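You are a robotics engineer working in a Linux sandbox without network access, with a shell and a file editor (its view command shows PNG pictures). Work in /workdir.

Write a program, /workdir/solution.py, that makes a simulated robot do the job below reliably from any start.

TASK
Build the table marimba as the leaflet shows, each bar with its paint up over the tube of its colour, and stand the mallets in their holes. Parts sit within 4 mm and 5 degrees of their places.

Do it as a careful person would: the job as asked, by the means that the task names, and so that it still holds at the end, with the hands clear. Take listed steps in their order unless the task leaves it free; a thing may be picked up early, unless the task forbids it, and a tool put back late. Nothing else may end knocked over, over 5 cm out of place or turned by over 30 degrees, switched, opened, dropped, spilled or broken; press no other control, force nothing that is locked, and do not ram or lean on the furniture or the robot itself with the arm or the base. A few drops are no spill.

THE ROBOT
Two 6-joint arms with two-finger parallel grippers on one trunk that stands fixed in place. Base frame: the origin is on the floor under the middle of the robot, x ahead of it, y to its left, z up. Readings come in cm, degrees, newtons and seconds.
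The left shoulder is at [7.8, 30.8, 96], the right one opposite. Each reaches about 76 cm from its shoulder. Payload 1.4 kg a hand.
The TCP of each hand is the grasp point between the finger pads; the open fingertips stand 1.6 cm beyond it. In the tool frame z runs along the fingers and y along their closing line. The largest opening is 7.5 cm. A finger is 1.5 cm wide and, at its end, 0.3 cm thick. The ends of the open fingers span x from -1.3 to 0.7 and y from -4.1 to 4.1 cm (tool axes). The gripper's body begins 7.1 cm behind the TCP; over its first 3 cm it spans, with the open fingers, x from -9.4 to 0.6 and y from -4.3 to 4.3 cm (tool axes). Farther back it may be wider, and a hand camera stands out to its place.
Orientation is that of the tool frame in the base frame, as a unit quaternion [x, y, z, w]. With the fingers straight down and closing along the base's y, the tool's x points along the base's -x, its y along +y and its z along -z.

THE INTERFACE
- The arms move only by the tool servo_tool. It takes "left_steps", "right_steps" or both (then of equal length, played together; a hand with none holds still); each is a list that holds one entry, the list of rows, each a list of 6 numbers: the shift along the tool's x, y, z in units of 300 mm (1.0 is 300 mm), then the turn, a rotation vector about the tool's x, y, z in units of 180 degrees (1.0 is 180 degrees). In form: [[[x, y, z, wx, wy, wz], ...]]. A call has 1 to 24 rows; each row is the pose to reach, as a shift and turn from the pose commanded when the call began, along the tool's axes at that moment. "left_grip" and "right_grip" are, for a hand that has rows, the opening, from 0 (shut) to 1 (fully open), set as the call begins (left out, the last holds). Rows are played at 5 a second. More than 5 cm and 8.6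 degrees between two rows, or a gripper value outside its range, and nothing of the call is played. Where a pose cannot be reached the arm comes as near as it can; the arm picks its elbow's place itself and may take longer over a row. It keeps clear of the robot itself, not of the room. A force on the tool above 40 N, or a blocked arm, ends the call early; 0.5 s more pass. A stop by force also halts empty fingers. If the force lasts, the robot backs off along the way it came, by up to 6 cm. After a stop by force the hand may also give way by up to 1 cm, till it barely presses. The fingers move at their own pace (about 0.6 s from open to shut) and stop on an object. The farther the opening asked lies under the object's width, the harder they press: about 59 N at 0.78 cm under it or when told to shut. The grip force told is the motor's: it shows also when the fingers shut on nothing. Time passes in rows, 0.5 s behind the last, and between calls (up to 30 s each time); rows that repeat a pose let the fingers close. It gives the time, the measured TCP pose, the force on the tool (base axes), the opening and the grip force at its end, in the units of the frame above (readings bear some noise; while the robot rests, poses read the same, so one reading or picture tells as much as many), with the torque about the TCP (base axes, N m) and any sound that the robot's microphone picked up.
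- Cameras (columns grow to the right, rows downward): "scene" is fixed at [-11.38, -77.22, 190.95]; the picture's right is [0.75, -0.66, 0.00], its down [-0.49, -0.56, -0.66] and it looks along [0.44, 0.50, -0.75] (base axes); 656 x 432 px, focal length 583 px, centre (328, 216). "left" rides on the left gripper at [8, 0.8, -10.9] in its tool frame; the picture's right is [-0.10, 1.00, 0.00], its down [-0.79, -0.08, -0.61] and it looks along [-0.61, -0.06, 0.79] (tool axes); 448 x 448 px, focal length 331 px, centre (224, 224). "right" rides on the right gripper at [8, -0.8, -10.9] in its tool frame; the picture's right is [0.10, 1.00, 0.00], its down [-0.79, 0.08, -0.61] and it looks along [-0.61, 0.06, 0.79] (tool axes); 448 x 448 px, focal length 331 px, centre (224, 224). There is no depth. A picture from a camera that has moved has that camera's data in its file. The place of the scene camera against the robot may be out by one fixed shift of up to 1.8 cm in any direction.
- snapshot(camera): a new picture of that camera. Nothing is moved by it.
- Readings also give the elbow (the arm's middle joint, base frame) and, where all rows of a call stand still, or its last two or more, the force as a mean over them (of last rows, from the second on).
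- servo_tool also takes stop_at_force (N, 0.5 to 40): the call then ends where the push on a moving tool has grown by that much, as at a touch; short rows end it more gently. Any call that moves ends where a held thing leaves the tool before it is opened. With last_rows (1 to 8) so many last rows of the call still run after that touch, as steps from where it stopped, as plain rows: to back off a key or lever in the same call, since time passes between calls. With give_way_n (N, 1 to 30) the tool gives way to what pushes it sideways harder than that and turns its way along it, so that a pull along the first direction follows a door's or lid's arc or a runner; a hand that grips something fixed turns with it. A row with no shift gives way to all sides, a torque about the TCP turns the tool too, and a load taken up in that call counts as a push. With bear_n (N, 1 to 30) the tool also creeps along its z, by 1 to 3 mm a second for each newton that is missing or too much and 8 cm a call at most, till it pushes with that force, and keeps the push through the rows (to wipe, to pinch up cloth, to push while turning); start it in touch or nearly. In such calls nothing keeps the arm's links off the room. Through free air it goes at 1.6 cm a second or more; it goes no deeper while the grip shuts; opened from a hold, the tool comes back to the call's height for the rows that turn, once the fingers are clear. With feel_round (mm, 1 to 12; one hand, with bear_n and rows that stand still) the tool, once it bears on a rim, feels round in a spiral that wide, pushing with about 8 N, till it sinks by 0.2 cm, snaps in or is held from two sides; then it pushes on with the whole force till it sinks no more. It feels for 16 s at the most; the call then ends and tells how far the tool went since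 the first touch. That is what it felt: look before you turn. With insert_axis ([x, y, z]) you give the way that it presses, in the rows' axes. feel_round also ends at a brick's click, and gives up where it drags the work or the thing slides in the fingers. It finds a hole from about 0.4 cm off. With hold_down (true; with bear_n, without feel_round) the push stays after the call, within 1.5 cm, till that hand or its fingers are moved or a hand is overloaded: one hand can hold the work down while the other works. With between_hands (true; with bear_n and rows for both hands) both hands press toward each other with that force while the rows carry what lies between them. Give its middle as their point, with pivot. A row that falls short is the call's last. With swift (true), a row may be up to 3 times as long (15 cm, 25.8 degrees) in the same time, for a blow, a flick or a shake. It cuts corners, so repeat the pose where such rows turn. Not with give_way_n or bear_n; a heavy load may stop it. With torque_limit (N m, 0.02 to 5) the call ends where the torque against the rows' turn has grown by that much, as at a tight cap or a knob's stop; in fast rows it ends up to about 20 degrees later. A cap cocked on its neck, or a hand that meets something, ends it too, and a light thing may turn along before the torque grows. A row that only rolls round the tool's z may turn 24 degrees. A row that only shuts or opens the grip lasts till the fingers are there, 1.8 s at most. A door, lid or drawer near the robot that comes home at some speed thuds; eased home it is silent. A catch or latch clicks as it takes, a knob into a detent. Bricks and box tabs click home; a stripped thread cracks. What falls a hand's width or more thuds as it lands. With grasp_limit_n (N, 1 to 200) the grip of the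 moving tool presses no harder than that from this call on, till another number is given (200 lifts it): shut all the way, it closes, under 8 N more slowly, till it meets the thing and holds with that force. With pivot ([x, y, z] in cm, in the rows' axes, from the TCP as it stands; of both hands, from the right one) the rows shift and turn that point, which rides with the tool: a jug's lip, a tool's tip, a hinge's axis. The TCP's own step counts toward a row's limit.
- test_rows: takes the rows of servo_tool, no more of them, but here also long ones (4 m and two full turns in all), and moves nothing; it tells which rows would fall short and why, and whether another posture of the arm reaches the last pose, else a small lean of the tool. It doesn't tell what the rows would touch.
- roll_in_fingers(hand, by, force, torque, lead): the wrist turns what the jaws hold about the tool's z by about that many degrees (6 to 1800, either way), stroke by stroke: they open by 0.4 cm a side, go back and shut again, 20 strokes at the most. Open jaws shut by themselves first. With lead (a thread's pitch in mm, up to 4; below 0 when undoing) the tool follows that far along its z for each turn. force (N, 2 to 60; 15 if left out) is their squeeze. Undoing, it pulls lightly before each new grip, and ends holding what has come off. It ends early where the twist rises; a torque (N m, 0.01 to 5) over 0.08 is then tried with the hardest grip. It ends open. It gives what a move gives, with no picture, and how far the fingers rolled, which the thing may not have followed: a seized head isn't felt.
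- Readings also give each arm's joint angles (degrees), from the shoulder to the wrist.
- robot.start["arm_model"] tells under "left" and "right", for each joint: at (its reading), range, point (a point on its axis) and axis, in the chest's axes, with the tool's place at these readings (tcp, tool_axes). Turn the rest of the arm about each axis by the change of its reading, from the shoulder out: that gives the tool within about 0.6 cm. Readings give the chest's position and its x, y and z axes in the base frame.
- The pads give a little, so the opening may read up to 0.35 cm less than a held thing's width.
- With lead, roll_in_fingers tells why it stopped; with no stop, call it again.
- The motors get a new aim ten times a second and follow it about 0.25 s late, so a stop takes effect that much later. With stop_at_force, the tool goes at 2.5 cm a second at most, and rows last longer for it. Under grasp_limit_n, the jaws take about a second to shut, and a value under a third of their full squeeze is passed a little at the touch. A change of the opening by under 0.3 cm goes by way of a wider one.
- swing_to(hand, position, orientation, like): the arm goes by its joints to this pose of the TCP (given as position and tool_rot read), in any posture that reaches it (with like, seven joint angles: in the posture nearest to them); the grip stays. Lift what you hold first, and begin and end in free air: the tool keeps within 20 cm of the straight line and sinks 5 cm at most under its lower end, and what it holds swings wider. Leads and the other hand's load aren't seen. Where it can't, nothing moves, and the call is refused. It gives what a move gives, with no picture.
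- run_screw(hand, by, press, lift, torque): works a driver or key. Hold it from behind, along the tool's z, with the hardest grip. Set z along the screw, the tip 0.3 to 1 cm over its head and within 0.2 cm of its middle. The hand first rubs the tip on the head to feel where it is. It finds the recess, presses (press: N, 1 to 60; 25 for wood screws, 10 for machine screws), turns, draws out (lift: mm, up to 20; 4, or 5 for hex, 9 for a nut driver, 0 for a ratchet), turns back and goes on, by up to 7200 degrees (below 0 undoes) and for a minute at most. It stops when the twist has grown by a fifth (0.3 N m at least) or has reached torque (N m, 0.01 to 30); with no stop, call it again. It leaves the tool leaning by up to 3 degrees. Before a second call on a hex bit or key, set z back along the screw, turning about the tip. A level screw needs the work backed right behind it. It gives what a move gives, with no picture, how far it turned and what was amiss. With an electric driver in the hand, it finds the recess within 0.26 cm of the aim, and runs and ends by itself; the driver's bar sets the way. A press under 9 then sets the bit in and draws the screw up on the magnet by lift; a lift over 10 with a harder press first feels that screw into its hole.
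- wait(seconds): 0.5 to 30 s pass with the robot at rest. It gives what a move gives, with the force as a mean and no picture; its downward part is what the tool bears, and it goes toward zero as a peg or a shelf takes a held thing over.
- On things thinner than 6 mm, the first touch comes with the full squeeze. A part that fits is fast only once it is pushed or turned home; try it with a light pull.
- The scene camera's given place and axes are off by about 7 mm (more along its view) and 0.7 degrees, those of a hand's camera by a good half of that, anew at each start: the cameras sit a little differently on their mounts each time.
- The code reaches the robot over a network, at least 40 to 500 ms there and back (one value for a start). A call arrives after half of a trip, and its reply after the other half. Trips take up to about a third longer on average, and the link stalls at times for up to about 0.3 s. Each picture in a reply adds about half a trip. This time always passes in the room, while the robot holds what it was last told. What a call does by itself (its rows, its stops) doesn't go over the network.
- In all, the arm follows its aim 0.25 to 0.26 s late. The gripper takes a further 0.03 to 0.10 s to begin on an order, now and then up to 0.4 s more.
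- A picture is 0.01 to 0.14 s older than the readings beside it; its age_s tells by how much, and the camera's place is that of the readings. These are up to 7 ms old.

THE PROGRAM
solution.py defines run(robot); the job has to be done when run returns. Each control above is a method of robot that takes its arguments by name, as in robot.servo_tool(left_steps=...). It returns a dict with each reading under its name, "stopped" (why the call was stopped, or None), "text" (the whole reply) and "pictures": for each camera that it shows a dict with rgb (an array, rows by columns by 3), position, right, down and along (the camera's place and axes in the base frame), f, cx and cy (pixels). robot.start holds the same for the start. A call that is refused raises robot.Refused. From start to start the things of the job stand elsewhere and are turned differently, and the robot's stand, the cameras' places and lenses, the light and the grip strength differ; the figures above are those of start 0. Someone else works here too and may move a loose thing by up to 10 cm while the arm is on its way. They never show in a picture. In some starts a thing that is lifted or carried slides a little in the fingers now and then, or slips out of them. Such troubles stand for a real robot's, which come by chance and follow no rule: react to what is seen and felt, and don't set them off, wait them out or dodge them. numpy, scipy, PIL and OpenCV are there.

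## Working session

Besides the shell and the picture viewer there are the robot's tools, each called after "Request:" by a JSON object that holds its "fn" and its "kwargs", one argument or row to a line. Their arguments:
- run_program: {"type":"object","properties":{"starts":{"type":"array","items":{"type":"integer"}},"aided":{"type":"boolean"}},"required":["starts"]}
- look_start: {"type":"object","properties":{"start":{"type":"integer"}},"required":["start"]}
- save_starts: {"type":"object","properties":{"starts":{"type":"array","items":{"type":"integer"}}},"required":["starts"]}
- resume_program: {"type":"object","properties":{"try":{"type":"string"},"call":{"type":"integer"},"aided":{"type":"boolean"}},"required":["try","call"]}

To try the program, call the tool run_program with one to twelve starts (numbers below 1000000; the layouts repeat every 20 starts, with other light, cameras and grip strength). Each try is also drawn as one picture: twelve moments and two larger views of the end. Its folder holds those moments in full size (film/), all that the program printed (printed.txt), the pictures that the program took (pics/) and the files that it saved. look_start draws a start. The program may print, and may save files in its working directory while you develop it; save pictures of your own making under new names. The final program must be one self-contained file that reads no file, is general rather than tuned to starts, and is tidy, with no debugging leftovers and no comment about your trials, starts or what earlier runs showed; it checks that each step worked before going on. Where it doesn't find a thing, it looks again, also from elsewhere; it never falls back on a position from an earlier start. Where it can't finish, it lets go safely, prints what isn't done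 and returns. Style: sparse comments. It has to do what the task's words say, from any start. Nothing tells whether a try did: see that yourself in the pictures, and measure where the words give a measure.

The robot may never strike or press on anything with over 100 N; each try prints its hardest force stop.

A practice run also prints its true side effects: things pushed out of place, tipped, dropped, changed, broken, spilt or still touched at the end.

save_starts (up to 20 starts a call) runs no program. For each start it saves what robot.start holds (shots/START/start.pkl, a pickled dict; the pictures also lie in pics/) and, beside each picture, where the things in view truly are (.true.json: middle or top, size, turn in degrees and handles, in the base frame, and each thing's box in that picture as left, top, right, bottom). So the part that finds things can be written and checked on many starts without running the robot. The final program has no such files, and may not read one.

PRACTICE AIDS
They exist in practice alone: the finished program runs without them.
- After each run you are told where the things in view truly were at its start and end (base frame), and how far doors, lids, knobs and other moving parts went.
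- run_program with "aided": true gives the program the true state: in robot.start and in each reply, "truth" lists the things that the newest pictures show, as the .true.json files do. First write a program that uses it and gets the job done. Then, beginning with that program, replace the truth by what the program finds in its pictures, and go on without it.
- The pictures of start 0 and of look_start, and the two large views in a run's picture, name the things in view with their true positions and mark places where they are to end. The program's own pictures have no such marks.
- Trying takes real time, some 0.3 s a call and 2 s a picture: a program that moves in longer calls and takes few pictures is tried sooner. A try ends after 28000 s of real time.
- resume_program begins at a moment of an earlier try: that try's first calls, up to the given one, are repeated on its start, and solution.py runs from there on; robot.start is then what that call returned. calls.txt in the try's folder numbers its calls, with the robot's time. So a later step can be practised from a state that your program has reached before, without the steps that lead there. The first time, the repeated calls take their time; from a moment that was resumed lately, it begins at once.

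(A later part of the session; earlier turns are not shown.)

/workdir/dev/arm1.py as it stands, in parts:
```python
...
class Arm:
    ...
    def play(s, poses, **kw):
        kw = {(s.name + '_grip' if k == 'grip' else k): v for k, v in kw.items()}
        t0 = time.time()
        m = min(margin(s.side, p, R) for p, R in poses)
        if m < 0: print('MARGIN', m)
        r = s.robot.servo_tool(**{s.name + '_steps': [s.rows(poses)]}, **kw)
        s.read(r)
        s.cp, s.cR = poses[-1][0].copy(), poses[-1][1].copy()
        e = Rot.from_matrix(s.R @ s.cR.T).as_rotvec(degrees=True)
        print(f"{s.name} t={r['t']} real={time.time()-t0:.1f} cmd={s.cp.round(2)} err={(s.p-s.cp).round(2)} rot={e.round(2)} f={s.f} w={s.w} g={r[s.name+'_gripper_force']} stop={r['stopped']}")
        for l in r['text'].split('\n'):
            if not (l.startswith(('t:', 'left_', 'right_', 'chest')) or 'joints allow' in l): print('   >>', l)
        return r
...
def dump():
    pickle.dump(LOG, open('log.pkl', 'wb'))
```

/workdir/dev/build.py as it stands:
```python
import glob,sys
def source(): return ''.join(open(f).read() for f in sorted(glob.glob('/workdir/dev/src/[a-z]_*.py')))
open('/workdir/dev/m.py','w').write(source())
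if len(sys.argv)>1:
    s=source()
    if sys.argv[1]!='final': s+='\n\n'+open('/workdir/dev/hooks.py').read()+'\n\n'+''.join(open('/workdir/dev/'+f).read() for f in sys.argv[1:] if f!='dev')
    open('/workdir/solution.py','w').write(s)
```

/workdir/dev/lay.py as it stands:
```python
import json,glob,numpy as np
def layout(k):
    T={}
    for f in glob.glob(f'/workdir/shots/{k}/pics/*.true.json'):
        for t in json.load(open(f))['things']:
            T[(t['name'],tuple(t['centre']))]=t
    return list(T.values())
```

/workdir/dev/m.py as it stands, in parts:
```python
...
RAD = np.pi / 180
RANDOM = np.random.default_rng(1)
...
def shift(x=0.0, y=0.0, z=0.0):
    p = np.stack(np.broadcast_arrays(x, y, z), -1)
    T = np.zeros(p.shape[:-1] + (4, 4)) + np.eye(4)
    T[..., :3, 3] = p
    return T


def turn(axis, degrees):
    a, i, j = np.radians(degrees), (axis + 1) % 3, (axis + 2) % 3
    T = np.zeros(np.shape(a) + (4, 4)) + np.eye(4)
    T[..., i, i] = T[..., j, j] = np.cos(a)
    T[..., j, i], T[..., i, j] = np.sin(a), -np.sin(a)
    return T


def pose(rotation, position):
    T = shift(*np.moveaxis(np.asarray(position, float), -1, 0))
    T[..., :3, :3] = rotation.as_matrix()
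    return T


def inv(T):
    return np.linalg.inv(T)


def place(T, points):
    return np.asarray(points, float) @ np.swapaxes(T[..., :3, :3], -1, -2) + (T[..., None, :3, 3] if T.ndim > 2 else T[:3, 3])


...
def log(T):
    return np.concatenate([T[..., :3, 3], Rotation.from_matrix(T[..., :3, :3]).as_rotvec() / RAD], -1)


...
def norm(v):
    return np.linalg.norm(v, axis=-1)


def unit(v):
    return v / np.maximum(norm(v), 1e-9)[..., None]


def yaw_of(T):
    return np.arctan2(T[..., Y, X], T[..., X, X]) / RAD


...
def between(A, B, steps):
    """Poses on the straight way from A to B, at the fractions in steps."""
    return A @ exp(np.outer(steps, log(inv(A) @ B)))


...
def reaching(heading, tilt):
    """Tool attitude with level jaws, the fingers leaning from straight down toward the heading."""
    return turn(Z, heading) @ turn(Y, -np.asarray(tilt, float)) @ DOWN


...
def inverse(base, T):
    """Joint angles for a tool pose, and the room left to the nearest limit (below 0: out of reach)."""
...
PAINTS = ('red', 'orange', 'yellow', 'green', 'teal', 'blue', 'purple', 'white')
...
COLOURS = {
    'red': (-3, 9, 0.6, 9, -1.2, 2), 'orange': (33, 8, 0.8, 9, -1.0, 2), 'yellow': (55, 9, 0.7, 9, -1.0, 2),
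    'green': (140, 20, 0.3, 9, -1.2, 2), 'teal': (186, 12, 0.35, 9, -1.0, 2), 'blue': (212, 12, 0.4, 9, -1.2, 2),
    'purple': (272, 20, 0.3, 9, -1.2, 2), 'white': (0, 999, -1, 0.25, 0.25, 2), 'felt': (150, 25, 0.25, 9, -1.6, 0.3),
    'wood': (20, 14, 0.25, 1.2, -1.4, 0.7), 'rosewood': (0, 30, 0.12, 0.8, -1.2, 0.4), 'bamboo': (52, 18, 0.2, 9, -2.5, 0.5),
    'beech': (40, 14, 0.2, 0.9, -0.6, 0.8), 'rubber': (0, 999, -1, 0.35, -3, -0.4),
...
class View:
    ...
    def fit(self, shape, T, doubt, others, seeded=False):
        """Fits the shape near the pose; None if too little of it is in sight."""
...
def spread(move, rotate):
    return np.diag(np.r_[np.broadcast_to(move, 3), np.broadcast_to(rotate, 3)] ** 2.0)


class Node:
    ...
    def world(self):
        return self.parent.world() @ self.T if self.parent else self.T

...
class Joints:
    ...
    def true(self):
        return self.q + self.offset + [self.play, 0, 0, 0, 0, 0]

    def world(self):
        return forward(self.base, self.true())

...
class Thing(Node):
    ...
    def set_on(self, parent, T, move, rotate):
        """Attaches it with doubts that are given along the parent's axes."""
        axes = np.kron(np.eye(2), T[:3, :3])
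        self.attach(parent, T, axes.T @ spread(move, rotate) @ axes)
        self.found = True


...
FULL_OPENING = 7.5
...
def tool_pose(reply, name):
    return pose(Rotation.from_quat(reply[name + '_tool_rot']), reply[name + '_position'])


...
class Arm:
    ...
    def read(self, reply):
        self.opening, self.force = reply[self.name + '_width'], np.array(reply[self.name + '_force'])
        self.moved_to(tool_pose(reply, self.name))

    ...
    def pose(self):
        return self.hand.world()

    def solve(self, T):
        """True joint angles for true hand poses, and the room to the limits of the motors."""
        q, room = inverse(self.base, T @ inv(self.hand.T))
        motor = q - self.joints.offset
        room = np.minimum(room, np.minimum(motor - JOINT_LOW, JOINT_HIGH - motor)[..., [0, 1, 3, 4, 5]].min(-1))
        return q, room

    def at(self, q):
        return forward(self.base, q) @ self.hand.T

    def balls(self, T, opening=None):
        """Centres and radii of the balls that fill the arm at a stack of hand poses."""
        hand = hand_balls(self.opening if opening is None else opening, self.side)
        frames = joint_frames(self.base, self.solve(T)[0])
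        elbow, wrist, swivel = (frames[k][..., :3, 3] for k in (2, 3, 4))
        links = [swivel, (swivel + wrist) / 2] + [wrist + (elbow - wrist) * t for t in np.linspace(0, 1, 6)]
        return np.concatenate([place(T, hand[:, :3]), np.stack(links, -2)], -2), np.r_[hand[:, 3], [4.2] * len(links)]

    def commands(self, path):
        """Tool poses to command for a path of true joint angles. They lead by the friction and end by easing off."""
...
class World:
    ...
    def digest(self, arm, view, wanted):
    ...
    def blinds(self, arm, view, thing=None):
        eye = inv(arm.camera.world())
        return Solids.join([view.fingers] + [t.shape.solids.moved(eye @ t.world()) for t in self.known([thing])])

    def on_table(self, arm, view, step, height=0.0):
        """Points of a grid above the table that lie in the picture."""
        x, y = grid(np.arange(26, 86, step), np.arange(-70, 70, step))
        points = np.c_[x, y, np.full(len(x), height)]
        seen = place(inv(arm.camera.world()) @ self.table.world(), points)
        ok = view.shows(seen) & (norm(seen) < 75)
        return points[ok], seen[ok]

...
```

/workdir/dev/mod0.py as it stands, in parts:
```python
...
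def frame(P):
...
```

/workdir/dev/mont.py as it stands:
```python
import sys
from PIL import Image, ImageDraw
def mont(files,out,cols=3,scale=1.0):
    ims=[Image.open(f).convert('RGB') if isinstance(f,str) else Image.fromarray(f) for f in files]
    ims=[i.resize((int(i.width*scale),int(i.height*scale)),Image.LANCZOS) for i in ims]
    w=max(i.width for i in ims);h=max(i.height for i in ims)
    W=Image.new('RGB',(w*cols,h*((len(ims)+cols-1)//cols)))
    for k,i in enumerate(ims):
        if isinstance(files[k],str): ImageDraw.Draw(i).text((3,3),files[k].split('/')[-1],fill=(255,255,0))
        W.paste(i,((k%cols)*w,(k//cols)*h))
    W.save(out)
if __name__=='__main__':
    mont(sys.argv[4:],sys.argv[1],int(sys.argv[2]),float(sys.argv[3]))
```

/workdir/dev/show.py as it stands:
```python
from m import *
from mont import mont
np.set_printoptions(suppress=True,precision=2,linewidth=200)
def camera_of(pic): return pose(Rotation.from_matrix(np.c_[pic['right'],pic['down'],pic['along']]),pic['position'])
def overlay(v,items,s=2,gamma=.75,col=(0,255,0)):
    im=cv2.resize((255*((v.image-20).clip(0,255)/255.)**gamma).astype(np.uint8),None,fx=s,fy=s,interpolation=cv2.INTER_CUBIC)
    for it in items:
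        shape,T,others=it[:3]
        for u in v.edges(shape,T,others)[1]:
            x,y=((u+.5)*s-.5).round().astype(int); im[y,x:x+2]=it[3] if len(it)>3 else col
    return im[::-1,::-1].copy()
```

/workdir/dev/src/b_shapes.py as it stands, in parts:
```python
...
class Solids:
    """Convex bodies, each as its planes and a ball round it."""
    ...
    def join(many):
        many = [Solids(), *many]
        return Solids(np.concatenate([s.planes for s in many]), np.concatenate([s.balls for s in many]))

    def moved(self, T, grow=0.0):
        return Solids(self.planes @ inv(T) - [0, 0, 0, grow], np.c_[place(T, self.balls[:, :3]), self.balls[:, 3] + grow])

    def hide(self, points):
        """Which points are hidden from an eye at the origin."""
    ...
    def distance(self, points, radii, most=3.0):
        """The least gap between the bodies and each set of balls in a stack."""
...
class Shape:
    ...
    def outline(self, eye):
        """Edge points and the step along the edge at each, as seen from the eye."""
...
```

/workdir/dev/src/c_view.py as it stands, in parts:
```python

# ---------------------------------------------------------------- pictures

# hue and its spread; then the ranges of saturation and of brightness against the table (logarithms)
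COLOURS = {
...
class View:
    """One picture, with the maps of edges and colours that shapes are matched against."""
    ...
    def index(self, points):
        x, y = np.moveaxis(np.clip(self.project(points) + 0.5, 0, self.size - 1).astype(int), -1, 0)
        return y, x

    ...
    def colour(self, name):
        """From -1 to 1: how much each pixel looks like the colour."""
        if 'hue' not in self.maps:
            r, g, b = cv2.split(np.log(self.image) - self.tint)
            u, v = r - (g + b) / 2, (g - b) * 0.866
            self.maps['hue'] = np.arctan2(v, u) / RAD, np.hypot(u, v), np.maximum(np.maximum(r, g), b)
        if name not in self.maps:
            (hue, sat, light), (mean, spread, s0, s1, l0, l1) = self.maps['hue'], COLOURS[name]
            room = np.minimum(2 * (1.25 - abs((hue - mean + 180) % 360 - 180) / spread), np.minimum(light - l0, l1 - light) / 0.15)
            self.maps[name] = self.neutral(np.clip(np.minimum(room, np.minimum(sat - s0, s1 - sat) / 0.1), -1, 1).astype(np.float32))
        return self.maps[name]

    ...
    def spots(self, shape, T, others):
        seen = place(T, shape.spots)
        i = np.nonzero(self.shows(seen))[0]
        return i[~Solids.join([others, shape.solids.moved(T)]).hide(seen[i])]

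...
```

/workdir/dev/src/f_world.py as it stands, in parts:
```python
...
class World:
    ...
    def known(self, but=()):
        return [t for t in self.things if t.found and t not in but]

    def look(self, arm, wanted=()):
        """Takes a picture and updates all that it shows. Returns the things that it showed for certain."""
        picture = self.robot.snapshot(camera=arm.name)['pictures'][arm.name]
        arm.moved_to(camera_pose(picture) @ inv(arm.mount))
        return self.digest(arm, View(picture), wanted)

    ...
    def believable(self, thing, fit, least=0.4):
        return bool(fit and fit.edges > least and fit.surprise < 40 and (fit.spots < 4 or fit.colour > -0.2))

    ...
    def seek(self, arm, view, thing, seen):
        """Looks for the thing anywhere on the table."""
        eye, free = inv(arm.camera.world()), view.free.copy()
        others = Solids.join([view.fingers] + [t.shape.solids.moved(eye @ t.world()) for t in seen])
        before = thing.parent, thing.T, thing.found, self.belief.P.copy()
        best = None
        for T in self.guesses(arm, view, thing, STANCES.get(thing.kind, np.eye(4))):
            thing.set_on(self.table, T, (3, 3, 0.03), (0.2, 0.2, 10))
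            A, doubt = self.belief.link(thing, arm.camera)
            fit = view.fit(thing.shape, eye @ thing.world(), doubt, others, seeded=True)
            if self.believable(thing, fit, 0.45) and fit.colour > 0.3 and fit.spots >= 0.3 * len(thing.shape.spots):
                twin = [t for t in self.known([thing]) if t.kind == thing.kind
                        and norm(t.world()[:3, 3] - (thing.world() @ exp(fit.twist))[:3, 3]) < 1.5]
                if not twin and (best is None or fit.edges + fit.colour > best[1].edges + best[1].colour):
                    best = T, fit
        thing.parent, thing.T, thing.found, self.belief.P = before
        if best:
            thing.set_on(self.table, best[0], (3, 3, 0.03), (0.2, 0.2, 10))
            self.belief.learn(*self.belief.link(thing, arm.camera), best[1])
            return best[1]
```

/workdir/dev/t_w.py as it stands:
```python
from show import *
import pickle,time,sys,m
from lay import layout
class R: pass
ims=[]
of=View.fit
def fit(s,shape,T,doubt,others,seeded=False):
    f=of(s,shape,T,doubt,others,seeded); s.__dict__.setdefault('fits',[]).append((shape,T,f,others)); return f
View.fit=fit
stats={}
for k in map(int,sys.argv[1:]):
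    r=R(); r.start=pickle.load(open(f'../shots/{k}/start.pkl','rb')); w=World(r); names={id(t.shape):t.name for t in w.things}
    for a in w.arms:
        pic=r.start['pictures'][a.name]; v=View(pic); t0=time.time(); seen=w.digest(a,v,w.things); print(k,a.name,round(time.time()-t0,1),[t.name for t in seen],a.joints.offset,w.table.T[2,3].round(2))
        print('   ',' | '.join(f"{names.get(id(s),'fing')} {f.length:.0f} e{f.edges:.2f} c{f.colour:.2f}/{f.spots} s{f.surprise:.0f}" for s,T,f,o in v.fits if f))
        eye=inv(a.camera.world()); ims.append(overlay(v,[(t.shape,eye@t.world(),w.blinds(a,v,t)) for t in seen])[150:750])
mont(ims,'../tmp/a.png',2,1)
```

```bash
cd /workdir/dev; cat > t_c.py <<'E'
from show import *
import pickle,time,sys,m
from lay import layout
class R: pass
for c in COLOURS:
    h,s,s0,s1,l0,l1=COLOURS[c]
    if c in PAINTS[:7]: COLOURS[c]=(h,s*1.5,s0*.6,9,l0,l1)
stats={}
for k in range(20):
    r=R(); r.start=pickle.load(open(f'../shots/{k}/start.pkl','rb')); w=World(r); L=layout(k)
    for a in w.arms:
        pic=r.start['pictures'][a.name]; v=View(pic); seen=w.digest(a,v,w.tubes)
        for t in L:
            n=t['name']; x,y,_=t['centre']
            if 'frame' in n: th=w.frame; T=shift(x,y)@turn(Z,t['yaw']+90)
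            elif 'tipped' in n: th=w.bars[PAINTS.index(n.split('-')[0])]; T=shift(x,y)@turn(Z,t['yaw']+90)
            elif 'rail' in n: th=w.rails[int(w.rails[0].found and abs(w.rails[0].T[0,3]-x)>1.8)]; T=shift(x,y)@turn(Z,t['yaw']+90)
            else: continue
            if not th.found: th.set_on(w.table,T,(.2,.2,.03),(.2,.2,1))
        for it in range(2): seen=w.digest(a,v,w.mallets)
        eye=inv(a.camera.world()); v.colour('red'); hue,sat,light=v.maps['hue']
        for t in seen:
            T=eye@t.world(); o=w.blinds(a,v,t); f=v.fit(t.shape,T,spread(.02,.1),o)
            if f and f.edges>(.5 if t.kind=='frame' else .7):
                i=v.spots(t.shape,T,o); ix=v.index(place(T,t.shape.spots[i]))
                for c,h,s,l in zip(t.shape.colours[i],hue[ix],sat[ix],light[ix]): stats.setdefault((str(c),t.kind),[]).append((h,s,l))
        pts,sn=w.on_table(a,v,1.5); sn=sn[(pts[:,0]>42)&(pts[:,0]<76)&(abs(pts[:,1])<48)]; sn=sn[~w.blinds(a,v).hide(sn)]; ix=v.index(sn)
        stats.setdefault(('table',''),[]).extend(zip(hue[ix],sat[ix],light[ix]))
        stats.setdefault(('tint',''),[]).append(v.tint-[v.tint[1],0,v.tint[1]])
for k,s in sorted(stats.items()):
    s=np.array(s); 
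    if k[0] in COLOURS: h=COLOURS[k[0]][0]; s[:,0]=(s[:,0]-h+180)%360-180+h
    print(f'{k[0]:9s}{k[1]:7s}{len(s):5d}',*np.percentile(s,[5,25,50,75,95],axis=0).T)
E
python t_c.py
```

```text
bamboo   tube     886 [43.01 49.49 52.84 56.86 64.3 ] [0.15 0.24 0.31 0.42 0.65] [-0.77 -0.47 -0.25 -0.09  0.11]
beech    mallet   243 [38.73 40.64 41.76 42.97 45.65] [0.3  0.33 0.37 0.4  0.45] [-0.19  0.12  0.28  0.4   0.49]
blue     frame      9 [199.25 200.14 201.55 206.61 207.5 ] [0.56 0.58 0.67 0.75 1.1 ] [-0.42 -0.39 -0.32 -0.24 -0.18]
blue     tube     154 [204.17 207.57 208.72 209.55 210.48] [0.23 0.44 0.57 0.6  0.64] [-0.4   0.06  0.42  0.49  0.54]
felt     rail     412 [126.29 133.43 137.28 140.35 145.37] [0.31 0.33 0.35 0.36 0.38] [-0.3  -0.21 -0.14 -0.1  -0.04]
green    bar        8 [139.79 142.66 146.12 149.22 151.89] [0.33 0.34 0.4  0.45 0.5 ] [0.17 0.2  0.27 0.33 0.34]
green    tube     260 [121.07 135.04 152.74 155.48 157.48] [0.25 0.43 0.46 0.49 0.51] [-0.3   0.02  0.26  0.3   0.35]
orange   bar        6 [29.11 29.33 29.56 29.63 30.14] [0.49 0.51 0.54 0.55 0.6 ] [0.63 0.65 0.65 0.7  0.71]
orange   frame     13 [36.23 38.19 39.47 40.32 41.27] [0.76 1.06 1.21 1.28 1.31] [-0.16  0.19  0.25  0.29  0.31]
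orange   tube     172 [27.17 28.92 30.28 34.39 36.82] [0.46 0.53 0.57 0.76 1.11] [0.07 0.21 0.67 0.7  0.73]
purple   frame     33 [278.49 283.72 293.88 295.73 300.07] [0.31 0.34 0.4  0.43 0.5 ] [-0.43 -0.35 -0.29 -0.24 -0.14]
purple   tube     141 [256.05 262.85 265.4  268.91 290.12] [0.13 0.34 0.38 0.41 0.44] [-0.41 -0.1   0.41  0.46  0.49]
red      bar       97 [-3.75  0.56  1.47  2.6   4.43] [0.41 0.52 0.56 0.59 0.65] [0.4  0.43 0.46 0.48 0.52]
red      frame      2 [15.66 15.8  15.98 16.15 16.29] [0.91 0.91 0.92 0.92 0.92] [-0.07 -0.07 -0.06 -0.06 -0.06]
red      tube     257 [-3.47 -1.61  0.35 11.33 14.84] [0.37 0.44 0.47 0.52 0.92] [-0.07  0.14  0.45  0.48  0.56]
rosewood bar      300 [-25.4   -5.88  -0.16   4.07   8.34] [0.06 0.12 0.17 0.21 0.26] [0.01 0.1  0.15 0.22 0.29]
rubber   mallet   403 [-173.66 -147.43   64.39  103.57  165.36] [0.02 0.04 0.06 0.09 0.15] [-0.88 -0.73 -0.6  -0.45 -0.33]
table            9709 [-10.15  48.65  57.88  66.35  81.87] [0.06 0.09 0.11 0.15 0.27] [-0.53 -0.12  0.04  0.14  0.26]
teal     bar      109 [180.03 181.62 182.09 182.72 183.3 ] [0.64 0.71 0.74 0.8  0.88] [0.45 0.48 0.51 0.56 0.6 ]
teal     frame      4 [175.78 176.02 176.65 177.43 178.04] [0.7  0.74 0.79 0.84 0.87] [-0.09 -0.07 -0.06 -0.06 -0.06]
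teal     tube     343 [170.98 180.73 182.58 201.42 208.44] [0.26 0.58 0.69 0.74 0.88] [-0.27  0.07  0.5   0.56  0.63]
tint               40 [-0.03 -0.02  0.01  0.02  0.05] [4.69 4.79 4.87 4.92 4.98] [0.02 0.04 0.05 0.07 0.09]
white    frame     40 [58.83 61.86 66.41 79.8  90.29] [0.1  0.14 0.19 0.23 0.27] [0.14 0.17 0.21 0.26 0.33]
white    tube     274 [ 49.76  59.85  79.61  95.58 149.06] [0.03 0.04 0.05 0.09 0.2 ] [0.02 0.29 0.65 0.7  0.75]
wood     frame    118 [14.93 19.49 26.57 33.43 35.12] [0.32 0.37 0.49 0.58 0.64] [-0.29 -0.18  0.03  0.18  0.31]
wood     rail     380 [16.01 21.31 24.27 26.48 29.22] [0.28 0.34 0.37 0.42 0.49] [0.09 0.19 0.27 0.34 0.43]
yellow   bar       95 [52.15 53.33 54.06 54.76 60.04] [0.63 0.67 0.71 0.73 0.76] [0.59 0.63 0.68 0.7  0.72]
yellow   frame     11 [37.06 54.7  56.4  56.76 56.82] [0.75 0.91 1.34 1.5  1.51] [-0.82  0.14  0.17  0.25  0.28]
yellow   tube     219 [50.1  53.02 54.15 55.18 58.74] [0.52 0.63 0.69 0.8  1.14] [0.02 0.23 0.63 0.68 0.72]
```

```bash
cd /workdir/dev/src; python - <<'E'
s=open('c_view.py').read()
i=s.index('# hue and its'); j=s.index('Fit = ')
s=s[:i]+'''# hue and its spread; the range of saturation; the range of saturation plus brightness against the table (logarithms)
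COLOURS = {
    'red': (4, 11, 0.3, 9, 0.5, 9), 'orange': (33, 8, 0.4, 9, 0.85, 9), 'yellow': (55, 8, 0.45, 9, 0.85, 9),
    'green': (145, 20, 0.25, 9, 0.1, 9), 'teal': (180, 11, 0.35, 9, 0.3, 9), 'blue': (207, 11, 0.3, 9, 0, 9),
    'purple': (275, 24, 0.22, 9, -0.2, 9), 'white': (0, 999, -1, 0.3, 0.38, 9), 'felt': (138, 20, 0.18, 9, -0.6, 0.6),
    'wood': (25, 11, 0.22, 0.9, -0.2, 0.95), 'rosewood': (-5, 25, 0.03, 0.5, -0.5, 0.7), 'bamboo': (53, 13, 0.12, 9, -1.5, 0.8),
    'beech': (42, 8, 0.22, 0.7, 0.1, 1.1), 'rubber': (0, 999, -1, 0.28, -9, -0.15),
}

'''+s[j:]
s=s.replace("np.hypot(u, v), np.maximum(np.maximum(r, g), b)","np.hypot(u, v), np.hypot(u, v) + np.maximum(np.maximum(r, g), b)")
s=s.replace("(hue, sat, light)","(hue, sat, glow)").replace("np.minimum(light - l0, l1 - light) / 0.15","np.minimum(glow - l0, l1 - glow) / 0.12").replace("s1 - sat) / 0.1)","s1 - sat) / 0.07)")
open('c_view.py','w').write(s)
s=open('f_world.py').read()
s=s.replace("self.believable(thing, fit, 0.45) and fit.colour > 0.3","self.believable(thing, fit, 0.45 if thing is self.frame else 0.62) and fit.colour > 0.3")
open('f_world.py','w').write(s)
E
cat > g_motion.py <<'E'

# ---------------------------------------------------------------- moving

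class Trouble(Exception):
    """A step did not work as planned."""


def eased(count):
    t = np.arange(1, count + 1) / count
    return (t + t * t * (3 - 2 * t)) / 2


def gap_between(A, B):
    d = log(inv(A) @ B)
    return norm(d[..., :3]), norm(d[..., 3:])


class Rig(World):
    def play(self, moves, grips=None, **options):
        """Plays commanded poses, {arm: stack}. Returns False if the robot stopped short."""
        length = max(map(len, moves.values()))
        ways = {arm: np.concatenate([[arm.command], way] + [way[-1:]] * (length - len(way))) for arm, way in moves.items()}
        splits = np.ceil(np.max([np.array(gap_between(w[:-1], w[1:])) / [[4.6], [8]] for w in ways.values()], (0, 1)) + 1e-6)
        ways = {arm: np.concatenate([between(a, b, np.arange(1, n + 1) / n) for a, b, n in zip(w, w[1:], splits)])
                for arm, w in ways.items()}
        for rows in np.array_split(np.arange(int(splits.sum())), np.ceil(splits.sum() / 24)):
            call = {arm.name + '_steps': [(log(inv(arm.command) @ way[rows]) / np.repeat([30, 180], 3)).tolist()]
                    for arm, way in ways.items()}
            call.update({arm.name + '_grip': float(np.clip(w / FULL_OPENING, 0, 1)) for arm, w in (grips or {}).items()})
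            reply = self.robot.servo_tool(**call, **options)
            short = bool(reply['stopped']) or 'as far as' in reply['text'] or 'now the measured' in reply['text']
            for arm in self.arms:
                arm.read(reply)
                if arm in ways:
                    arm.command = tool_pose(reply, arm.name) if short else ways[arm][rows[-1]]
            if short:
                return False
        return True

    def follow(self, paths, grips=None, **options):
        """Follows paths of true joint angles, {arm: stack}."""
        return self.play({arm: arm.commands(path) for arm, path in paths.items()}, grips, **options)

    def glide(self, goals, pace=1.5, grips=None, **options):
        """Moves hands along straight lines, through one goal or a list of them."""
        goals = {arm: np.concatenate([[arm.pose()], np.reshape(g, (-1, 4, 4))]) for arm, g in goals.items()}
        counts = np.max([np.array(gap_between(g[:-1], g[1:])) / [[pace], [3 * pace]] for g in goals.values()], (0, 1))
        paths = {}
        for arm, g in goals.items():
            paths[arm], room = arm.solve(np.concatenate([between(a, b, eased(int(n) + 1)) for a, b, n in zip(g, g[1:], counts)]))
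            if room.min() < min(0, arm.solve(g[0])[1] - 0.5):
                raise Trouble(f'the {arm.name} arm cannot reach that far')
        return self.follow(paths, grips, **options)

    def settle(self, goals, within=0.1, tries=4, point=None):
        """Repeats small moves till the hands, or a point that rides on them, are at their goals."""
        for _ in range(tries):
            off = {arm: goal for arm, goal in goals.items() if self.miss(arm, goal, point) > within}
            if not off:
                return True
            self.glide(off)
        return all(self.miss(arm, goal, point) <= within for arm, goal in goals.items())

    def miss(self, arm, goal, point=None):
        point = np.zeros(3) if point is None else point
        return max(norm((place(arm.pose(), point) - place(goal, point)) * [1, 1, 0.5]), gap_between(arm.pose(), goal)[1] / 20)

    def grip(self, grips, **options):
        self.play({arm: np.array([arm.command] * 3) for arm in grips}, grips, **options)

    def obstacles(self, but=()):
        things = [t for t in self.known(but) if not any(t is arm.held for arm in self.arms)]
        return Solids.join([t.shape.fences.moved(t.world()) for t in things])

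    def clearance(self, arm, poses, obstacles, opening=None, load=None):
        """The gap between the arm, with its load, and all else, at each hand pose."""
        centres, radii = arm.balls(poses, opening)
        if load:
            points = load.shape.outline(np.array([99.0, 0, 0]))[0][::5]
            centres = np.concatenate([centres, place(poses @ load.T, points)], 1)
            radii = np.r_[radii, np.zeros(len(points))]
        return np.minimum(obstacles.distance(centres, radii), (centres[..., Z] - radii).min(1) - self.table.T[Z, 3])

    def apart(self, arm, poses, other_pose=None):
        """The gap to the other arm."""
        other = self.arms[arm is self.arms[0]]
        mine, theirs = arm.balls(poses), other.balls((other.pose() if other_pose is None else other_pose).reshape(-1, 4, 4))
        a, b = np.nonzero(mine[1])[0], np.nonzero(theirs[1])[0]
        return (norm(mine[0][:, a, None] - theirs[0][:, None, b]) - mine[1][a, None] - theirs[1][b]).min((1, 2))

    def raised(self, arm, T, height):
        """The pose lifted to a height, and drawn in toward the shoulder as far as the reach demands."""
        inward = unit((arm.base - T)[:3, 3] * [1, 1, 0])
        poses = shift(*(np.outer([0, 1, 2, 4, 6, 9, -3, -6], inward) + [0, 0, max(height - T[Z, 3], 0)]).T) @ T
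        ok = arm.solve(poses)[1] > 1
        return poses[ok.argmax()] if ok.any() else T

    def route(self, arm, goal, opening=None):
        """The lowest path of joint angles to the goal that keeps clear of everything, or None."""
        start, obstacles, best = arm.pose(), self.obstacles(), (-0.4, None)
        opening = max(arm.opening, opening or 0)
        ends = self.clearance(arm, np.array([start, goal]), obstacles, opening, arm.held)
        low = min(start[Z, 3], goal[Z, 3])
        for height in [0, *np.arange(low + 2.5, 112, 2.5)]:
            up, over = self.raised(arm, start, height), self.raised(arm, goal, height)
            legs = [arm.solve(between(a, b, np.linspace(0, 1, 2 + int(gap_between(a, b)[0]))))[0] for a, b in ((start, up), (over, goal))]
            count = int(max(gap_between(up, over)[0] * 1.2, abs(legs[1][0] - legs[0][-1]).max() / 2)) + 2
            path = np.r_[legs[0], np.linspace(legs[0][-1], legs[1][0], count), legs[1]]
            poses = arm.at(path)
            steps = np.array(gap_between(poses[:-1], poses[1:]))
            way = np.r_[0, np.cumsum(np.maximum(steps[0], steps[1] / 2))]
            wanted = np.minimum(2.2, np.minimum(ends[0] + 0.3 * np.maximum(way - 3, 0), ends[1] + 0.3 * np.maximum(way[-1] - way - 3, 0)))
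            spare = min((self.clearance(arm, poses, obstacles, opening, arm.held) - wanted).min(), self.apart(arm, poses).min() - 2)
            if spare > best[0]:
                slow = np.minimum(np.minimum(way, way[-1] - way) / 5 + 0.4, 1)
                time = np.r_[0, np.cumsum(np.diff(way) / slow[1:])] + 1e-9 * np.arange(len(way))
                rows = int(time[-1] / 3.2) + 1
                best = spare, np.array([np.interp(np.arange(1, rows + 1) / rows * time[-1], time, q) for q in path.T]).T
            if spare > -0.15:
                break
        return best[1]

    def travel(self, arm, goal, opening=None):
        path = self.route(arm, goal, opening) if arm.solve(goal)[1] > 0 else None
        if path is None:
            raise Trouble(f'no free way for the {arm.name} arm')
        if not self.follow({arm: path}, None if opening is None else {arm: opening}):
            raise Trouble(f'the {arm.name} arm was stopped on its way')

    def park(self, arm):
        goal = shift(30, 42 * arm.side, 100) @ reaching(15 * arm.side, 0)
        if gap_between(arm.pose(), goal)[0] > 5:
            self.travel(arm, goal)

    def take_turn(self, arm):
        self.park(self.arms[arm is self.arms[0]])

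    def view_from(self, arm, x, y, z, tilt, wanted=(), swing=0.0):
        heading = np.arctan2(y - arm.base[Y, 3], x - arm.base[X, 3]) / RAD * 0.6 + swing
        poses = shift(x, y, z) @ reaching(heading, np.arange(tilt, 60))
        self.travel(arm, poses[(arm.solve(poses)[1] > 4).argmax()], 0)
        return self.look(arm, wanted)

    def missing(self):
        return [t for t in self.things if not t.found]

    def survey(self):
        for arm in self.arms:
            self.digest(arm, View(self.robot.start['pictures'][arm.name]), [])
        for arm in self.arms[::-1]:
            self.take_turn(arm)
            self.view_from(arm, 47, 3 + 12 * arm.side, 100, 5, [self.frame])
            middle = self.frame.T[Y, 3] if self.frame.found else 3
            for x, y, z, tilt in ((52, 14, 97, 10), (39, 10, 95, -5), (37, 36, 97, -5), (52, 35, 94, 5)):
                self.view_from(arm, x, middle + y * arm.side, z, tilt, self.missing())

E
cd ..; cat > hooks.py <<'E'
# ================= development hooks (not part of the final program)
import pickle as _pk, time as _tm, os as _os, traceback as _tb
np.set_printoptions(suppress=True, precision=2, linewidth=220)
DEV = dict(calls=0, pics=0, t=0, f=None)
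def say(*a):
    if DEV['f'] is None: DEV['f'] = open('log.txt', 'a', buffering=1)
    print(f"[{DEV['calls']} t={DEV['t']:.0f}]", *a, file=DEV['f'])
def get_state(w):
    ix = {id(n): k for k, n in enumerate(w.belief.nodes)}
    def enc(v): return ('node', ix[id(v)]) if id(v) in ix else ('val', v)
    def st(o): return {k: enc(v) for k, v in o.__dict__.items() if k not in ('belief', 'shape', 'slot')}
    return _pk.dumps(dict(P=w.belief.P, nodes=[st(n) for n in w.belief.nodes], arms=[st(a) for a in w.arms], extra={k: getattr(w, k) for k in ('tints', 'region') if hasattr(w, k)}))
def set_state(w, s):
    s = _pk.loads(s); n = len(s['P']); w.belief.P[:] = 0; w.belief.P[:n, :n] = s['P']
    for o, d in list(zip(w.belief.nodes, s['nodes'])) + list(zip(w.arms, s['arms'])):
        for k, (kind, v) in d.items(): setattr(o, k, w.belief.nodes[v] if kind == 'node' else v)
    w.__dict__.update(s['extra'])
class Spy:
    def __init__(s, robot): s.r = robot; s.start = robot.start; s.Refused = robot.Refused; s.last = None
    def __getattr__(s, name):
        def call(**kw):
            r = getattr(s.r, name)(**kw); DEV['calls'] += 1; DEV['t'] = r.get('t', DEV['t']); s.last = r
            if name == 'snapshot': DEV['pic'] = r['pictures'][kw['camera']]; DEV['truth'] = r.get('truth')
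            else:
                DEV['reply'] = r
                for l in r['text'].split('\n'):
                    if l and not (l.startswith(('t:', 'left_', 'right_', 'chest')) or 'joints allow' in l): say('   >>', l)
            return r
        return call
_digest, _measure, _seek, _fit, _follow = World.digest, World.measure, World.seek, View.fit, Rig.follow
def _f(s, shape, T, doubt, others, seeded=False):
    f = _fit(s, shape, T, doubt, others, seeded); s.__dict__.setdefault('fits', []).append((shape, T, f, seeded)); return f
View.fit = _f
def fits_text(w, view, seen):
    names = {id(t.shape): ('+' if t in seen else '-') + t.name for t in w.things}
    return ' | '.join(f"{'?' * sd}{names.get(id(s), 'fing')} {f.length:.0f} e{f.edges:.2f} c{f.colour:.1f}/{f.spots} s{f.surprise:.0f}" for s, T, f, sd in view.__dict__.get('fits', []) if f)
def _d(w, arm, view, wanted):
    if DEV.get('offline'): return _digest(w, arm, view, wanted)
    _os.makedirs('st', exist_ok=True); n = DEV['pics']; DEV['pics'] += 1; before = get_state(w); t0 = _tm.process_time(); p0 = arm.pose()
    seen = _digest(w, arm, view, wanted)
    pic = dict(DEV.get('pic') or w.robot.start['pictures'][arm.name]); pic['rgb'] = cv2.imencode('.png', pic['rgb'])[1]
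    _pk.dump(dict(before=before, after=get_state(w), arm=arm.name, pic=pic, wanted=[w.things.index(t) for t in wanted], seen=[w.things.index(t) for t in seen], truth=DEV.get('truth'), calls=DEV['calls']), open(f'st/{n}.pkl', 'wb'))
    say(f'PIC {n} {arm.name} at', arm.pose()[:3, 3], 'corr', log(inv(p0) @ arm.pose()), f'{_tm.process_time() - t0:.1f}s', fits_text(w, view, seen))
    return seen
World.digest = _d
def _fo(w, paths, grips=None, **o):
    q0 = {a: a.joints.true() for a in paths}
    ok = _follow(w, paths, grips, **o)
    for a, p in paths.items():
        g = a.at(p[-1]); last = p[-1] - (p[-2] if len(p) > 1 else q0[a])
        say(f'mv {a.name} n={len(p)} to', g[:3, 3], 'err', a.pose()[:3, 3] - g[:3, 3], 'dq', a.joints.true() - p[-1], 'last', last, 'F', a.force, 'w', a.opening, '' if ok else 'SHORT')
    return ok
Rig.follow = _fo
def checkpoint(w, tag):
    _os.makedirs('ck', exist_ok=True); _pk.dump(get_state(w), open(f"ck/{DEV['calls']}.pkl", 'wb')); say('CHECKPOINT', DEV['calls'], tag)
def resume(w, folder):
    """restores the checkpoint whose arm readings match robot.start"""
    import glob
    best = None
    for f in glob.glob(folder + '/ck/*.pkl'):
        s = _pk.load(open(f, 'rb')); set_state(w, s)
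        d = sum(abs(a.joints.q - inverse(a.base, tool_pose(w.robot.start, a.name))[0]).sum() for a in w.arms)
        if best is None or d < best[0]: best = (d, f, s)
    set_state(w, best[2]); DEV['calls'] = int(_os.path.basename(best[1])[:-4]); say('RESUMED', best[:2])
    for a in w.arms: a.read(w.robot.start)
def listing(w):
    for t in w.things:
        T = t.world(); say('   ', t.name, t.found, T[:3, 3], 'yaw %.1f' % yaw_of(T))
    for a in w.arms: say('   ', a.name, 'off', a.joints.offset, 'cam', log(inv(a.mount) @ a.camera.T), 'sd', np.sqrt(np.diag(a.hand.belief.P)[a.joints.slot]))
    say('    table', w.table.T[2, 3])
E
cat > x1.py <<'E'
def run(robot):
    w = Rig(Spy(robot))
    try:
        w.survey(); listing(w); checkpoint(w, 'survey')
        print('missing', [t.name for t in w.missing()])
        arm = w.arms[0]; T = w.frame.world() @ shift(0, 11, 19) @ reaching(-10, 45)
        w.travel(arm, T); w.look(arm)
        for k in range(24):
            g = shift(*RANDOM.normal(size=3) * [.15, .15, .3]) @ T
            w.glide({arm: g})
            if k % 4 == 0: w.look(arm)
    except Exception:
        say(_tb.format_exc()); print(_tb.format_exc())
E
python build.py x1.py; python t_w.py 8 | cut -c1-1200
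```

```text
8 left 1.5 ['red tube', 'orange tube', 'green tube', 'blue tube', 'rail', 'yellow bar', 'purple bar', 'mallet'] [-0.02  0.18  0.21  1.85  1.08 -0.  ] 74.06
    fing 145 e0.91 c0.00/0 s7 | red tube 60 e0.95 c0.95/18 s1 | orange tube 77 e0.94 c0.81/22 s0 | green tube 77 e0.94 c0.88/22 s0 | blue tube 68 e0.93 c0.76/22 s0 | rail 127 e0.94 c1.00/9 s0 | rail 127 e0.94 c1.00/9 s0 | yellow bar 72 e0.92 c1.00/9 s0 | purple bar 98 e0.97 c0.31/16 s0 | white bar 58 e0.80 c0.84/10 s0 | mallet 69 e0.87 c0.94/28 s0 | mallet 66 e0.41 c0.80/24 s1 | mallet 69 e0.87 c0.94/28 s0 | mallet 58 e0.46 c0.80/24 s1 | rest 136 e0.59 c1.00/8 s0 | rest 95 e0.45 c0.60/5 s1 | rest 137 e0.35 c-0.04/8 s0 | rest 136 e0.59 c1.00/8 s0 | rest 91 e0.44 c0.62/4 s0 | rest 136 e0.34 c-0.06/8 s0
8 right 1.4 ['mallet', 'rail', 'frame', 'yellow tube', 'teal tube', 'purple tube', 'white tube', 'rail', 'teal bar', 'mallet'] [ 0.62  0.1  -0.05 -2.18 -0.88  2.07] 74.26
    fing 156 e0.89 c0.00/0 s2 | mallet 25 e0.85 c0.55/4 s1 | rail 295 e0.97 c0.87/18 s4 | frame 451 e0.89 c0.66/27 s1 | yellow tube 82 e0.93 c0.80/22 s0 | teal tube 74 e0.94 c0.72/22 s0 | purple tube 49 e0.86 c0.40/17 s0 | white tube 68 e0.93 c0.54/20 s0 | rail 295 e0.96 c0.86/18 s0 | rail 321 e0.94 c0.78/19 s0 | rail 295 e0.96 c0.86/18 s1 | teal bar 111 e0.81 c1.00/14 s0 | mallet 89 e0.93 c0.76/28 s0
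```

Request:
{"fn": "run_program", "kwargs": {
  "starts": [0,8,13,14]
}}

```text
start 0: the program ran to its end; ended at 73 s after 53 calls; force stops 0; side effects: none; picture: runs/006_start0/film.png
truly, at the start (base frame, cm): marimba frame middle [63.3, -0.7, 80.5], turned -99.0 degrees; pin rail middle [44.7, -1.2, 76.2], turned -94.0 degrees; marimba mallet middle [38.4, 13.9, 76.6], turned -3.0 degrees; pin rail middle [49.2, -1.0, 76.2], turned -90.0 degrees; marimba mallet middle [37.8, -10.4, 76.6], turned -5.0 degrees; red-rimmed bamboo tube middle [45.0, 32.7, 78.2], turned -89.0 degrees; red-tipped marimba bar middle [64.4, 35.8, 74.9], turned 2.0 degrees; orange-rimmed bamboo tube middle [44.0, 25.2, 77.8], turned -90.0 degrees; orange-tipped marimba bar middle [72.7, -38.0, 74.9], turned 9.0 degrees; yellow-rimmed bamboo tube middle [44.0, -38.4, 77.4], turned -90.0 degrees; yellow-tipped marimba bar middle [50.6, 35.3, 74.9], turned 1.0 degrees; green-rimmed bamboo tube middle [42.5, 48.1, 77.2], turned -69.0 degrees; green-tipped marimba bar middle [72.1, 34.0, 74.9], turned -10.0 degrees; teal-rimmed bamboo tube middle [38.6, -26.9, 76.9], turned -80.0 degrees; teal-tipped marimba bar middle [50.4, -34.3, 74.9], turned 3.0 degrees; blue-rimmed bamboo tube middle [39.2, 30.8, 76.6], turned -90.0 degrees
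truly, at the end (base frame, cm): marimba frame middle [63.3, -0.7, 80.5], turned -99.0 degrees; pin rail middle [44.7, -1.2, 76.2], turned -94.0 degrees; marimba mallet middle [38.4, 13.9, 76.6], turned -3.0 degrees; pin rail middle [49.2, -1.0, 76.2], turned -90.0 degrees; marimba mallet middle [37.8, -10.4, 76.6], turned -5.0 degrees; red-rimmed bamboo tube middle [45.0, 32.7, 78.2], turned -89.0 degrees; red-tipped marimba bar middle [64.4, 35.8, 74.9], turned 2.0 degrees; orange-rimmed bamboo tube middle [44.0, 25.2, 77.8], turned -90.0 degrees; orange-tipped marimba bar middle [72.7, -38.0, 74.9], turned 9.0 degrees; yellow-rimmed bamboo tube middle [44.0, -38.4, 77.4], turned -90.0 degrees; yellow-tipped marimba bar middle [50.6, 35.3, 74.9], turned 1.0 degrees; green-rimmed bamboo tube middle [42.5, 48.1, 77.2], turned -69.0 degrees; green-tipped marimba bar middle [72.1, 34.0, 74.9], turned -10.0 degrees; teal-rimmed bamboo tube middle [38.6, -26.9, 76.9], turned -80.0 degrees; teal-tipped marimba bar middle [50.4, -34.3, 74.9], turned 3.0 degrees; blue-rimmed bamboo tube middle [39.2, 30.8, 76.6], turned -90.0 degrees
missing []

start 8: the program ran to its end; ended at 83 s after 54 calls; force stops 0; side effects: none; picture: runs/006_start8/film.png
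truly, at the start (base frame, cm): marimba frame middle [57.8, 11.9, 80.5], turned -92.0 degrees; pin rail middle [41.1, 14.2, 76.2], turned -90.0 degrees; marimba mallet middle [33.8, 24.9, 76.6], turned 10.0 degrees; pin rail middle [44.9, 14.7, 76.2], turned -91.0 degrees; marimba mallet middle [34.1, 1.4, 76.6], turned 8.0 degrees; red-rimmed bamboo tube middle [39.7, 52.4, 78.2], turned -91.0 degrees; red-tipped marimba bar middle [59.2, 50.8, 74.9], turned 0.0 degrees; orange-rimmed bamboo tube middle [36.3, 38.6, 77.8], turned -77.0 degrees; orange-tipped marimba bar middle [76.4, -19.7, 74.9], turned 0.0 degrees; yellow-rimmed bamboo tube middle [37.1, -23.4, 77.4], turned -84.0 degrees; yellow-tipped marimba bar middle [46.3, 50.5, 74.9], turned 5.0 degrees; green-rimmed bamboo tube middle [38.4, 63.1, 77.2], turned -119.0 degrees; green-tipped marimba bar middle [67.0, 52.4, 74.9], turned -12.0 degrees; teal-rimmed bamboo tube middle [34.1, -11.8, 76.9], turned -91.0 degrees; teal-tipped marimba bar middle [45.7, -20.2, 74.9], turned 8.0 degrees; blue-rimmed bamboo tube middle [34.7, 46.2, 76.6], turned -109.0 degrees
truly, at the end (base frame, cm): marimba frame middle [57.8, 11.9, 80.5], turned -92.0 degrees; pin rail middle [41.1, 14.2, 76.2], turned -90.0 degrees; marimba mallet middle [33.8, 24.9, 76.6], turned 10.0 degrees; pin rail middle [44.9, 14.7, 76.2], turned -91.0 degrees; marimba mallet middle [34.1, 1.4, 76.6], turned 8.0 degrees; red-rimmed bamboo tube middle [39.7, 52.4, 78.2], turned -91.0 degrees; red-tipped marimba bar middle [59.2, 50.8, 74.9], turned 0.0 degrees; orange-rimmed bamboo tube middle [36.3, 38.6, 77.8], turned -77.0 degrees; orange-tipped marimba bar middle [76.4, -19.7, 74.9], turned 0.0 degrees; yellow-rimmed bamboo tube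 middle [37.1, -23.4, 77.4], turned -84.0 degrees; yellow-tipped marimba bar middle [46.3, 50.5, 74.9], turned 5.0 degrees; green-rimmed bamboo tube middle [38.4, 63.1, 77.2], turned -119.0 degrees; green-tipped marimba bar middle [67.0, 52.4, 74.9], turned -12.0 degrees; teal-tipped marimba bar middle [45.7, -20.2, 74.9], turned 8.0 degrees; blue-rimmed bamboo tube middle [34.7, 46.2, 76.6], turned -109.0 degrees; blue-tipped marimba bar middle [60.2, -20.1, 74.9], turned 7.0 degrees
missing ['teal tube', 'white tube', 'mallet']

start 13: the program ran to its end; ended at 68 s after 53 calls; force stops 0; side effects: none; picture: runs/006_start13/film.png
truly, at the start (base frame, cm): marimba frame middle [65.1, -1.1, 80.5], turned -73.0 degrees; pin rail middle [44.9, -1.2, 76.2], turned -89.0 degrees; marimba mallet middle [38.5, 16.8, 76.6], turned 1.0 degrees; pin rail middle [49.2, -1.0, 76.2], turned -90.0 degrees; marimba mallet middle [37.9, -13.5, 76.6], turned 2.0 degrees; red-rimmed bamboo tube middle [45.2, 39.6, 78.2], turned -91.0 degrees; red-tipped marimba bar middle [63.6, 34.8, 74.9], turned 2.0 degrees; orange-rimmed bamboo tube middle [44.7, 26.9, 77.8], turned -87.0 degrees; orange-tipped marimba bar middle [70.5, -35.1, 74.9], turned -4.0 degrees; yellow-rimmed bamboo tube middle [44.0, -38.4, 77.4], turned -90.0 degrees; yellow-tipped marimba bar middle [51.2, 35.0, 74.9], turned -1.0 degrees; green-rimmed bamboo tube middle [40.3, 47.4, 77.2], turned -81.0 degrees; green-tipped marimba bar middle [78.8, 32.1, 74.9], turned 12.0 degrees; teal-rimmed bamboo tube middle [39.7, -26.5, 76.9], turned -88.0 degrees; teal-tipped marimba bar middle [50.5, -38.9, 74.9], turned -1.0 degrees; blue-rimmed bamboo tube middle [44.8, 33.0, 76.6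], turned -114.0 degrees
truly, at the end (base frame, cm): marimba frame middle [65.1, -1.1, 80.5], turned -73.0 degrees; pin rail middle [44.9, -1.2, 76.2], turned -89.0 degrees; marimba mallet middle [38.5, 16.8, 76.6], turned 1.0 degrees; pin rail middle [49.2, -1.0, 76.2], turned -90.0 degrees; marimba mallet middle [37.9, -13.5, 76.6], turned 2.0 degrees; red-rimmed bamboo tube middle [45.2, 39.6, 78.2], turned -91.0 degrees; red-tipped marimba bar middle [63.6, 34.8, 74.9], turned 2.0 degrees; orange-rimmed bamboo tube middle [44.7, 26.9, 77.8], turned -87.0 degrees; orange-tipped marimba bar middle [70.5, -35.1, 74.9], turned -4.0 degrees; yellow-rimmed bamboo tube middle [44.0, -38.4, 77.4], turned -90.0 degrees; yellow-tipped marimba bar middle [51.2, 35.0, 74.9], turned -1.0 degrees; green-rimmed bamboo tube middle [40.3, 47.4, 77.2], turned -81.0 degrees; green-tipped marimba bar middle [78.8, 32.1, 74.9], turned 12.0 degrees; teal-rimmed bamboo tube middle [39.7, -26.5, 76.9], turned -88.0 degrees; teal-tipped marimba bar middle [50.5, -38.9, 74.9], turned -1.0 degrees; blue-rimmed bamboo tube middle [44.8, 33.0, 76.6], turned -114.0 degrees
missing []

start 14: the program ran to its end; ended at 47 s after 21 calls; force stops 0; side effects: none; picture: runs/006_start14/film.png
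truly, at the start (base frame, cm): marimba frame middle [66.0, -1.8, 80.5], turned -104.0 degrees; pin rail middle [43.5, 0.3, 76.2], turned -89.0 degrees; marimba mallet middle [37.6, 15.7, 76.6], turned 1.0 degrees; pin rail middle [50.1, 1.7, 76.2], turned -91.0 degrees; marimba mallet middle [37.1, -5.6, 76.6], turned 4.0 degrees; red-rimmed bamboo tube middle [44.0, 36.4, 78.2], turned -90.0 degrees; red-tipped marimba bar middle [65.0, 36.5, 74.9], turned 0.0 degrees; orange-rimmed bamboo tube middle [44.3, 25.3, 77.8], turned -90.0 degrees; orange-tipped marimba bar middle [73.6, -35.9, 74.9], turned -12.0 degrees; yellow-rimmed bamboo tube middle [44.0, -38.4, 77.4], turned -90.0 degrees; yellow-tipped marimba bar middle [50.8, 36.4, 74.9], turned 5.0 degrees; green-rimmed bamboo tube middle [41.7, 47.0, 77.2], turned -105.0 degrees; green-tipped marimba bar middle [77.4, 36.3, 74.9], turned 5.0 degrees; teal-rimmed bamboo tube middle [40.8, -25.4, 76.9], turned -75.0 degrees; teal-tipped marimba bar middle [49.8, -33.9, 74.9], turned 1.0 degrees; blue-rimmed bamboo tube middle [38.4, 34.3, 76.6], turned -96.0 degrees
truly, at the end (base frame, cm): marimba frame middle [66.0, -1.8, 80.5], turned -104.0 degrees; pin rail middle [43.5, 0.3, 76.2], turned -89.0 degrees; marimba mallet middle [37.6, 15.7, 76.6], turned 1.0 degrees; pin rail middle [50.1, 1.7, 76.2], turned -91.0 degrees; marimba mallet middle [37.1, -5.6, 76.6], turned 4.0 degrees; red-rimmed bamboo tube middle [44.0, 36.4, 78.2], turned -90.0 degrees; red-tipped marimba bar middle [65.0, 36.5, 74.9], turned 0.0 degrees; orange-rimmed bamboo tube middle [44.3, 25.3, 77.8], turned -90.0 degrees; orange-tipped marimba bar middle [73.6, -35.9, 74.9], turned -12.0 degrees; yellow-rimmed bamboo tube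 middle [44.0, -38.4, 77.4], turned -90.0 degrees; yellow-tipped marimba bar middle [50.8, 36.4, 74.9], turned 5.0 degrees; green-rimmed bamboo tube middle [41.7, 47.0, 77.2], turned -105.0 degrees; green-tipped marimba bar middle [77.4, 36.3, 74.9], turned 5.0 degrees; teal-rimmed bamboo tube middle [40.8, -25.4, 76.9], turned -75.0 degrees; teal-tipped marimba bar middle [49.8, -33.9, 74.9], turned 1.0 degrees; blue-rimmed bamboo tube middle [38.4, 34.3, 76.6], turned -96.0 degrees
missing ['rail']
Traceback (most recent call last):
  File "solution.py", line 1079, in run
    w.travel(arm, T); w.look(arm)
    ~~~~~~~~^^^^^^^^
  File "solution.py", line 968, in travel
    raise Trouble(f'no free way for the {arm.name} arm')
<run_path>.Trouble: no free way for the left arm
```

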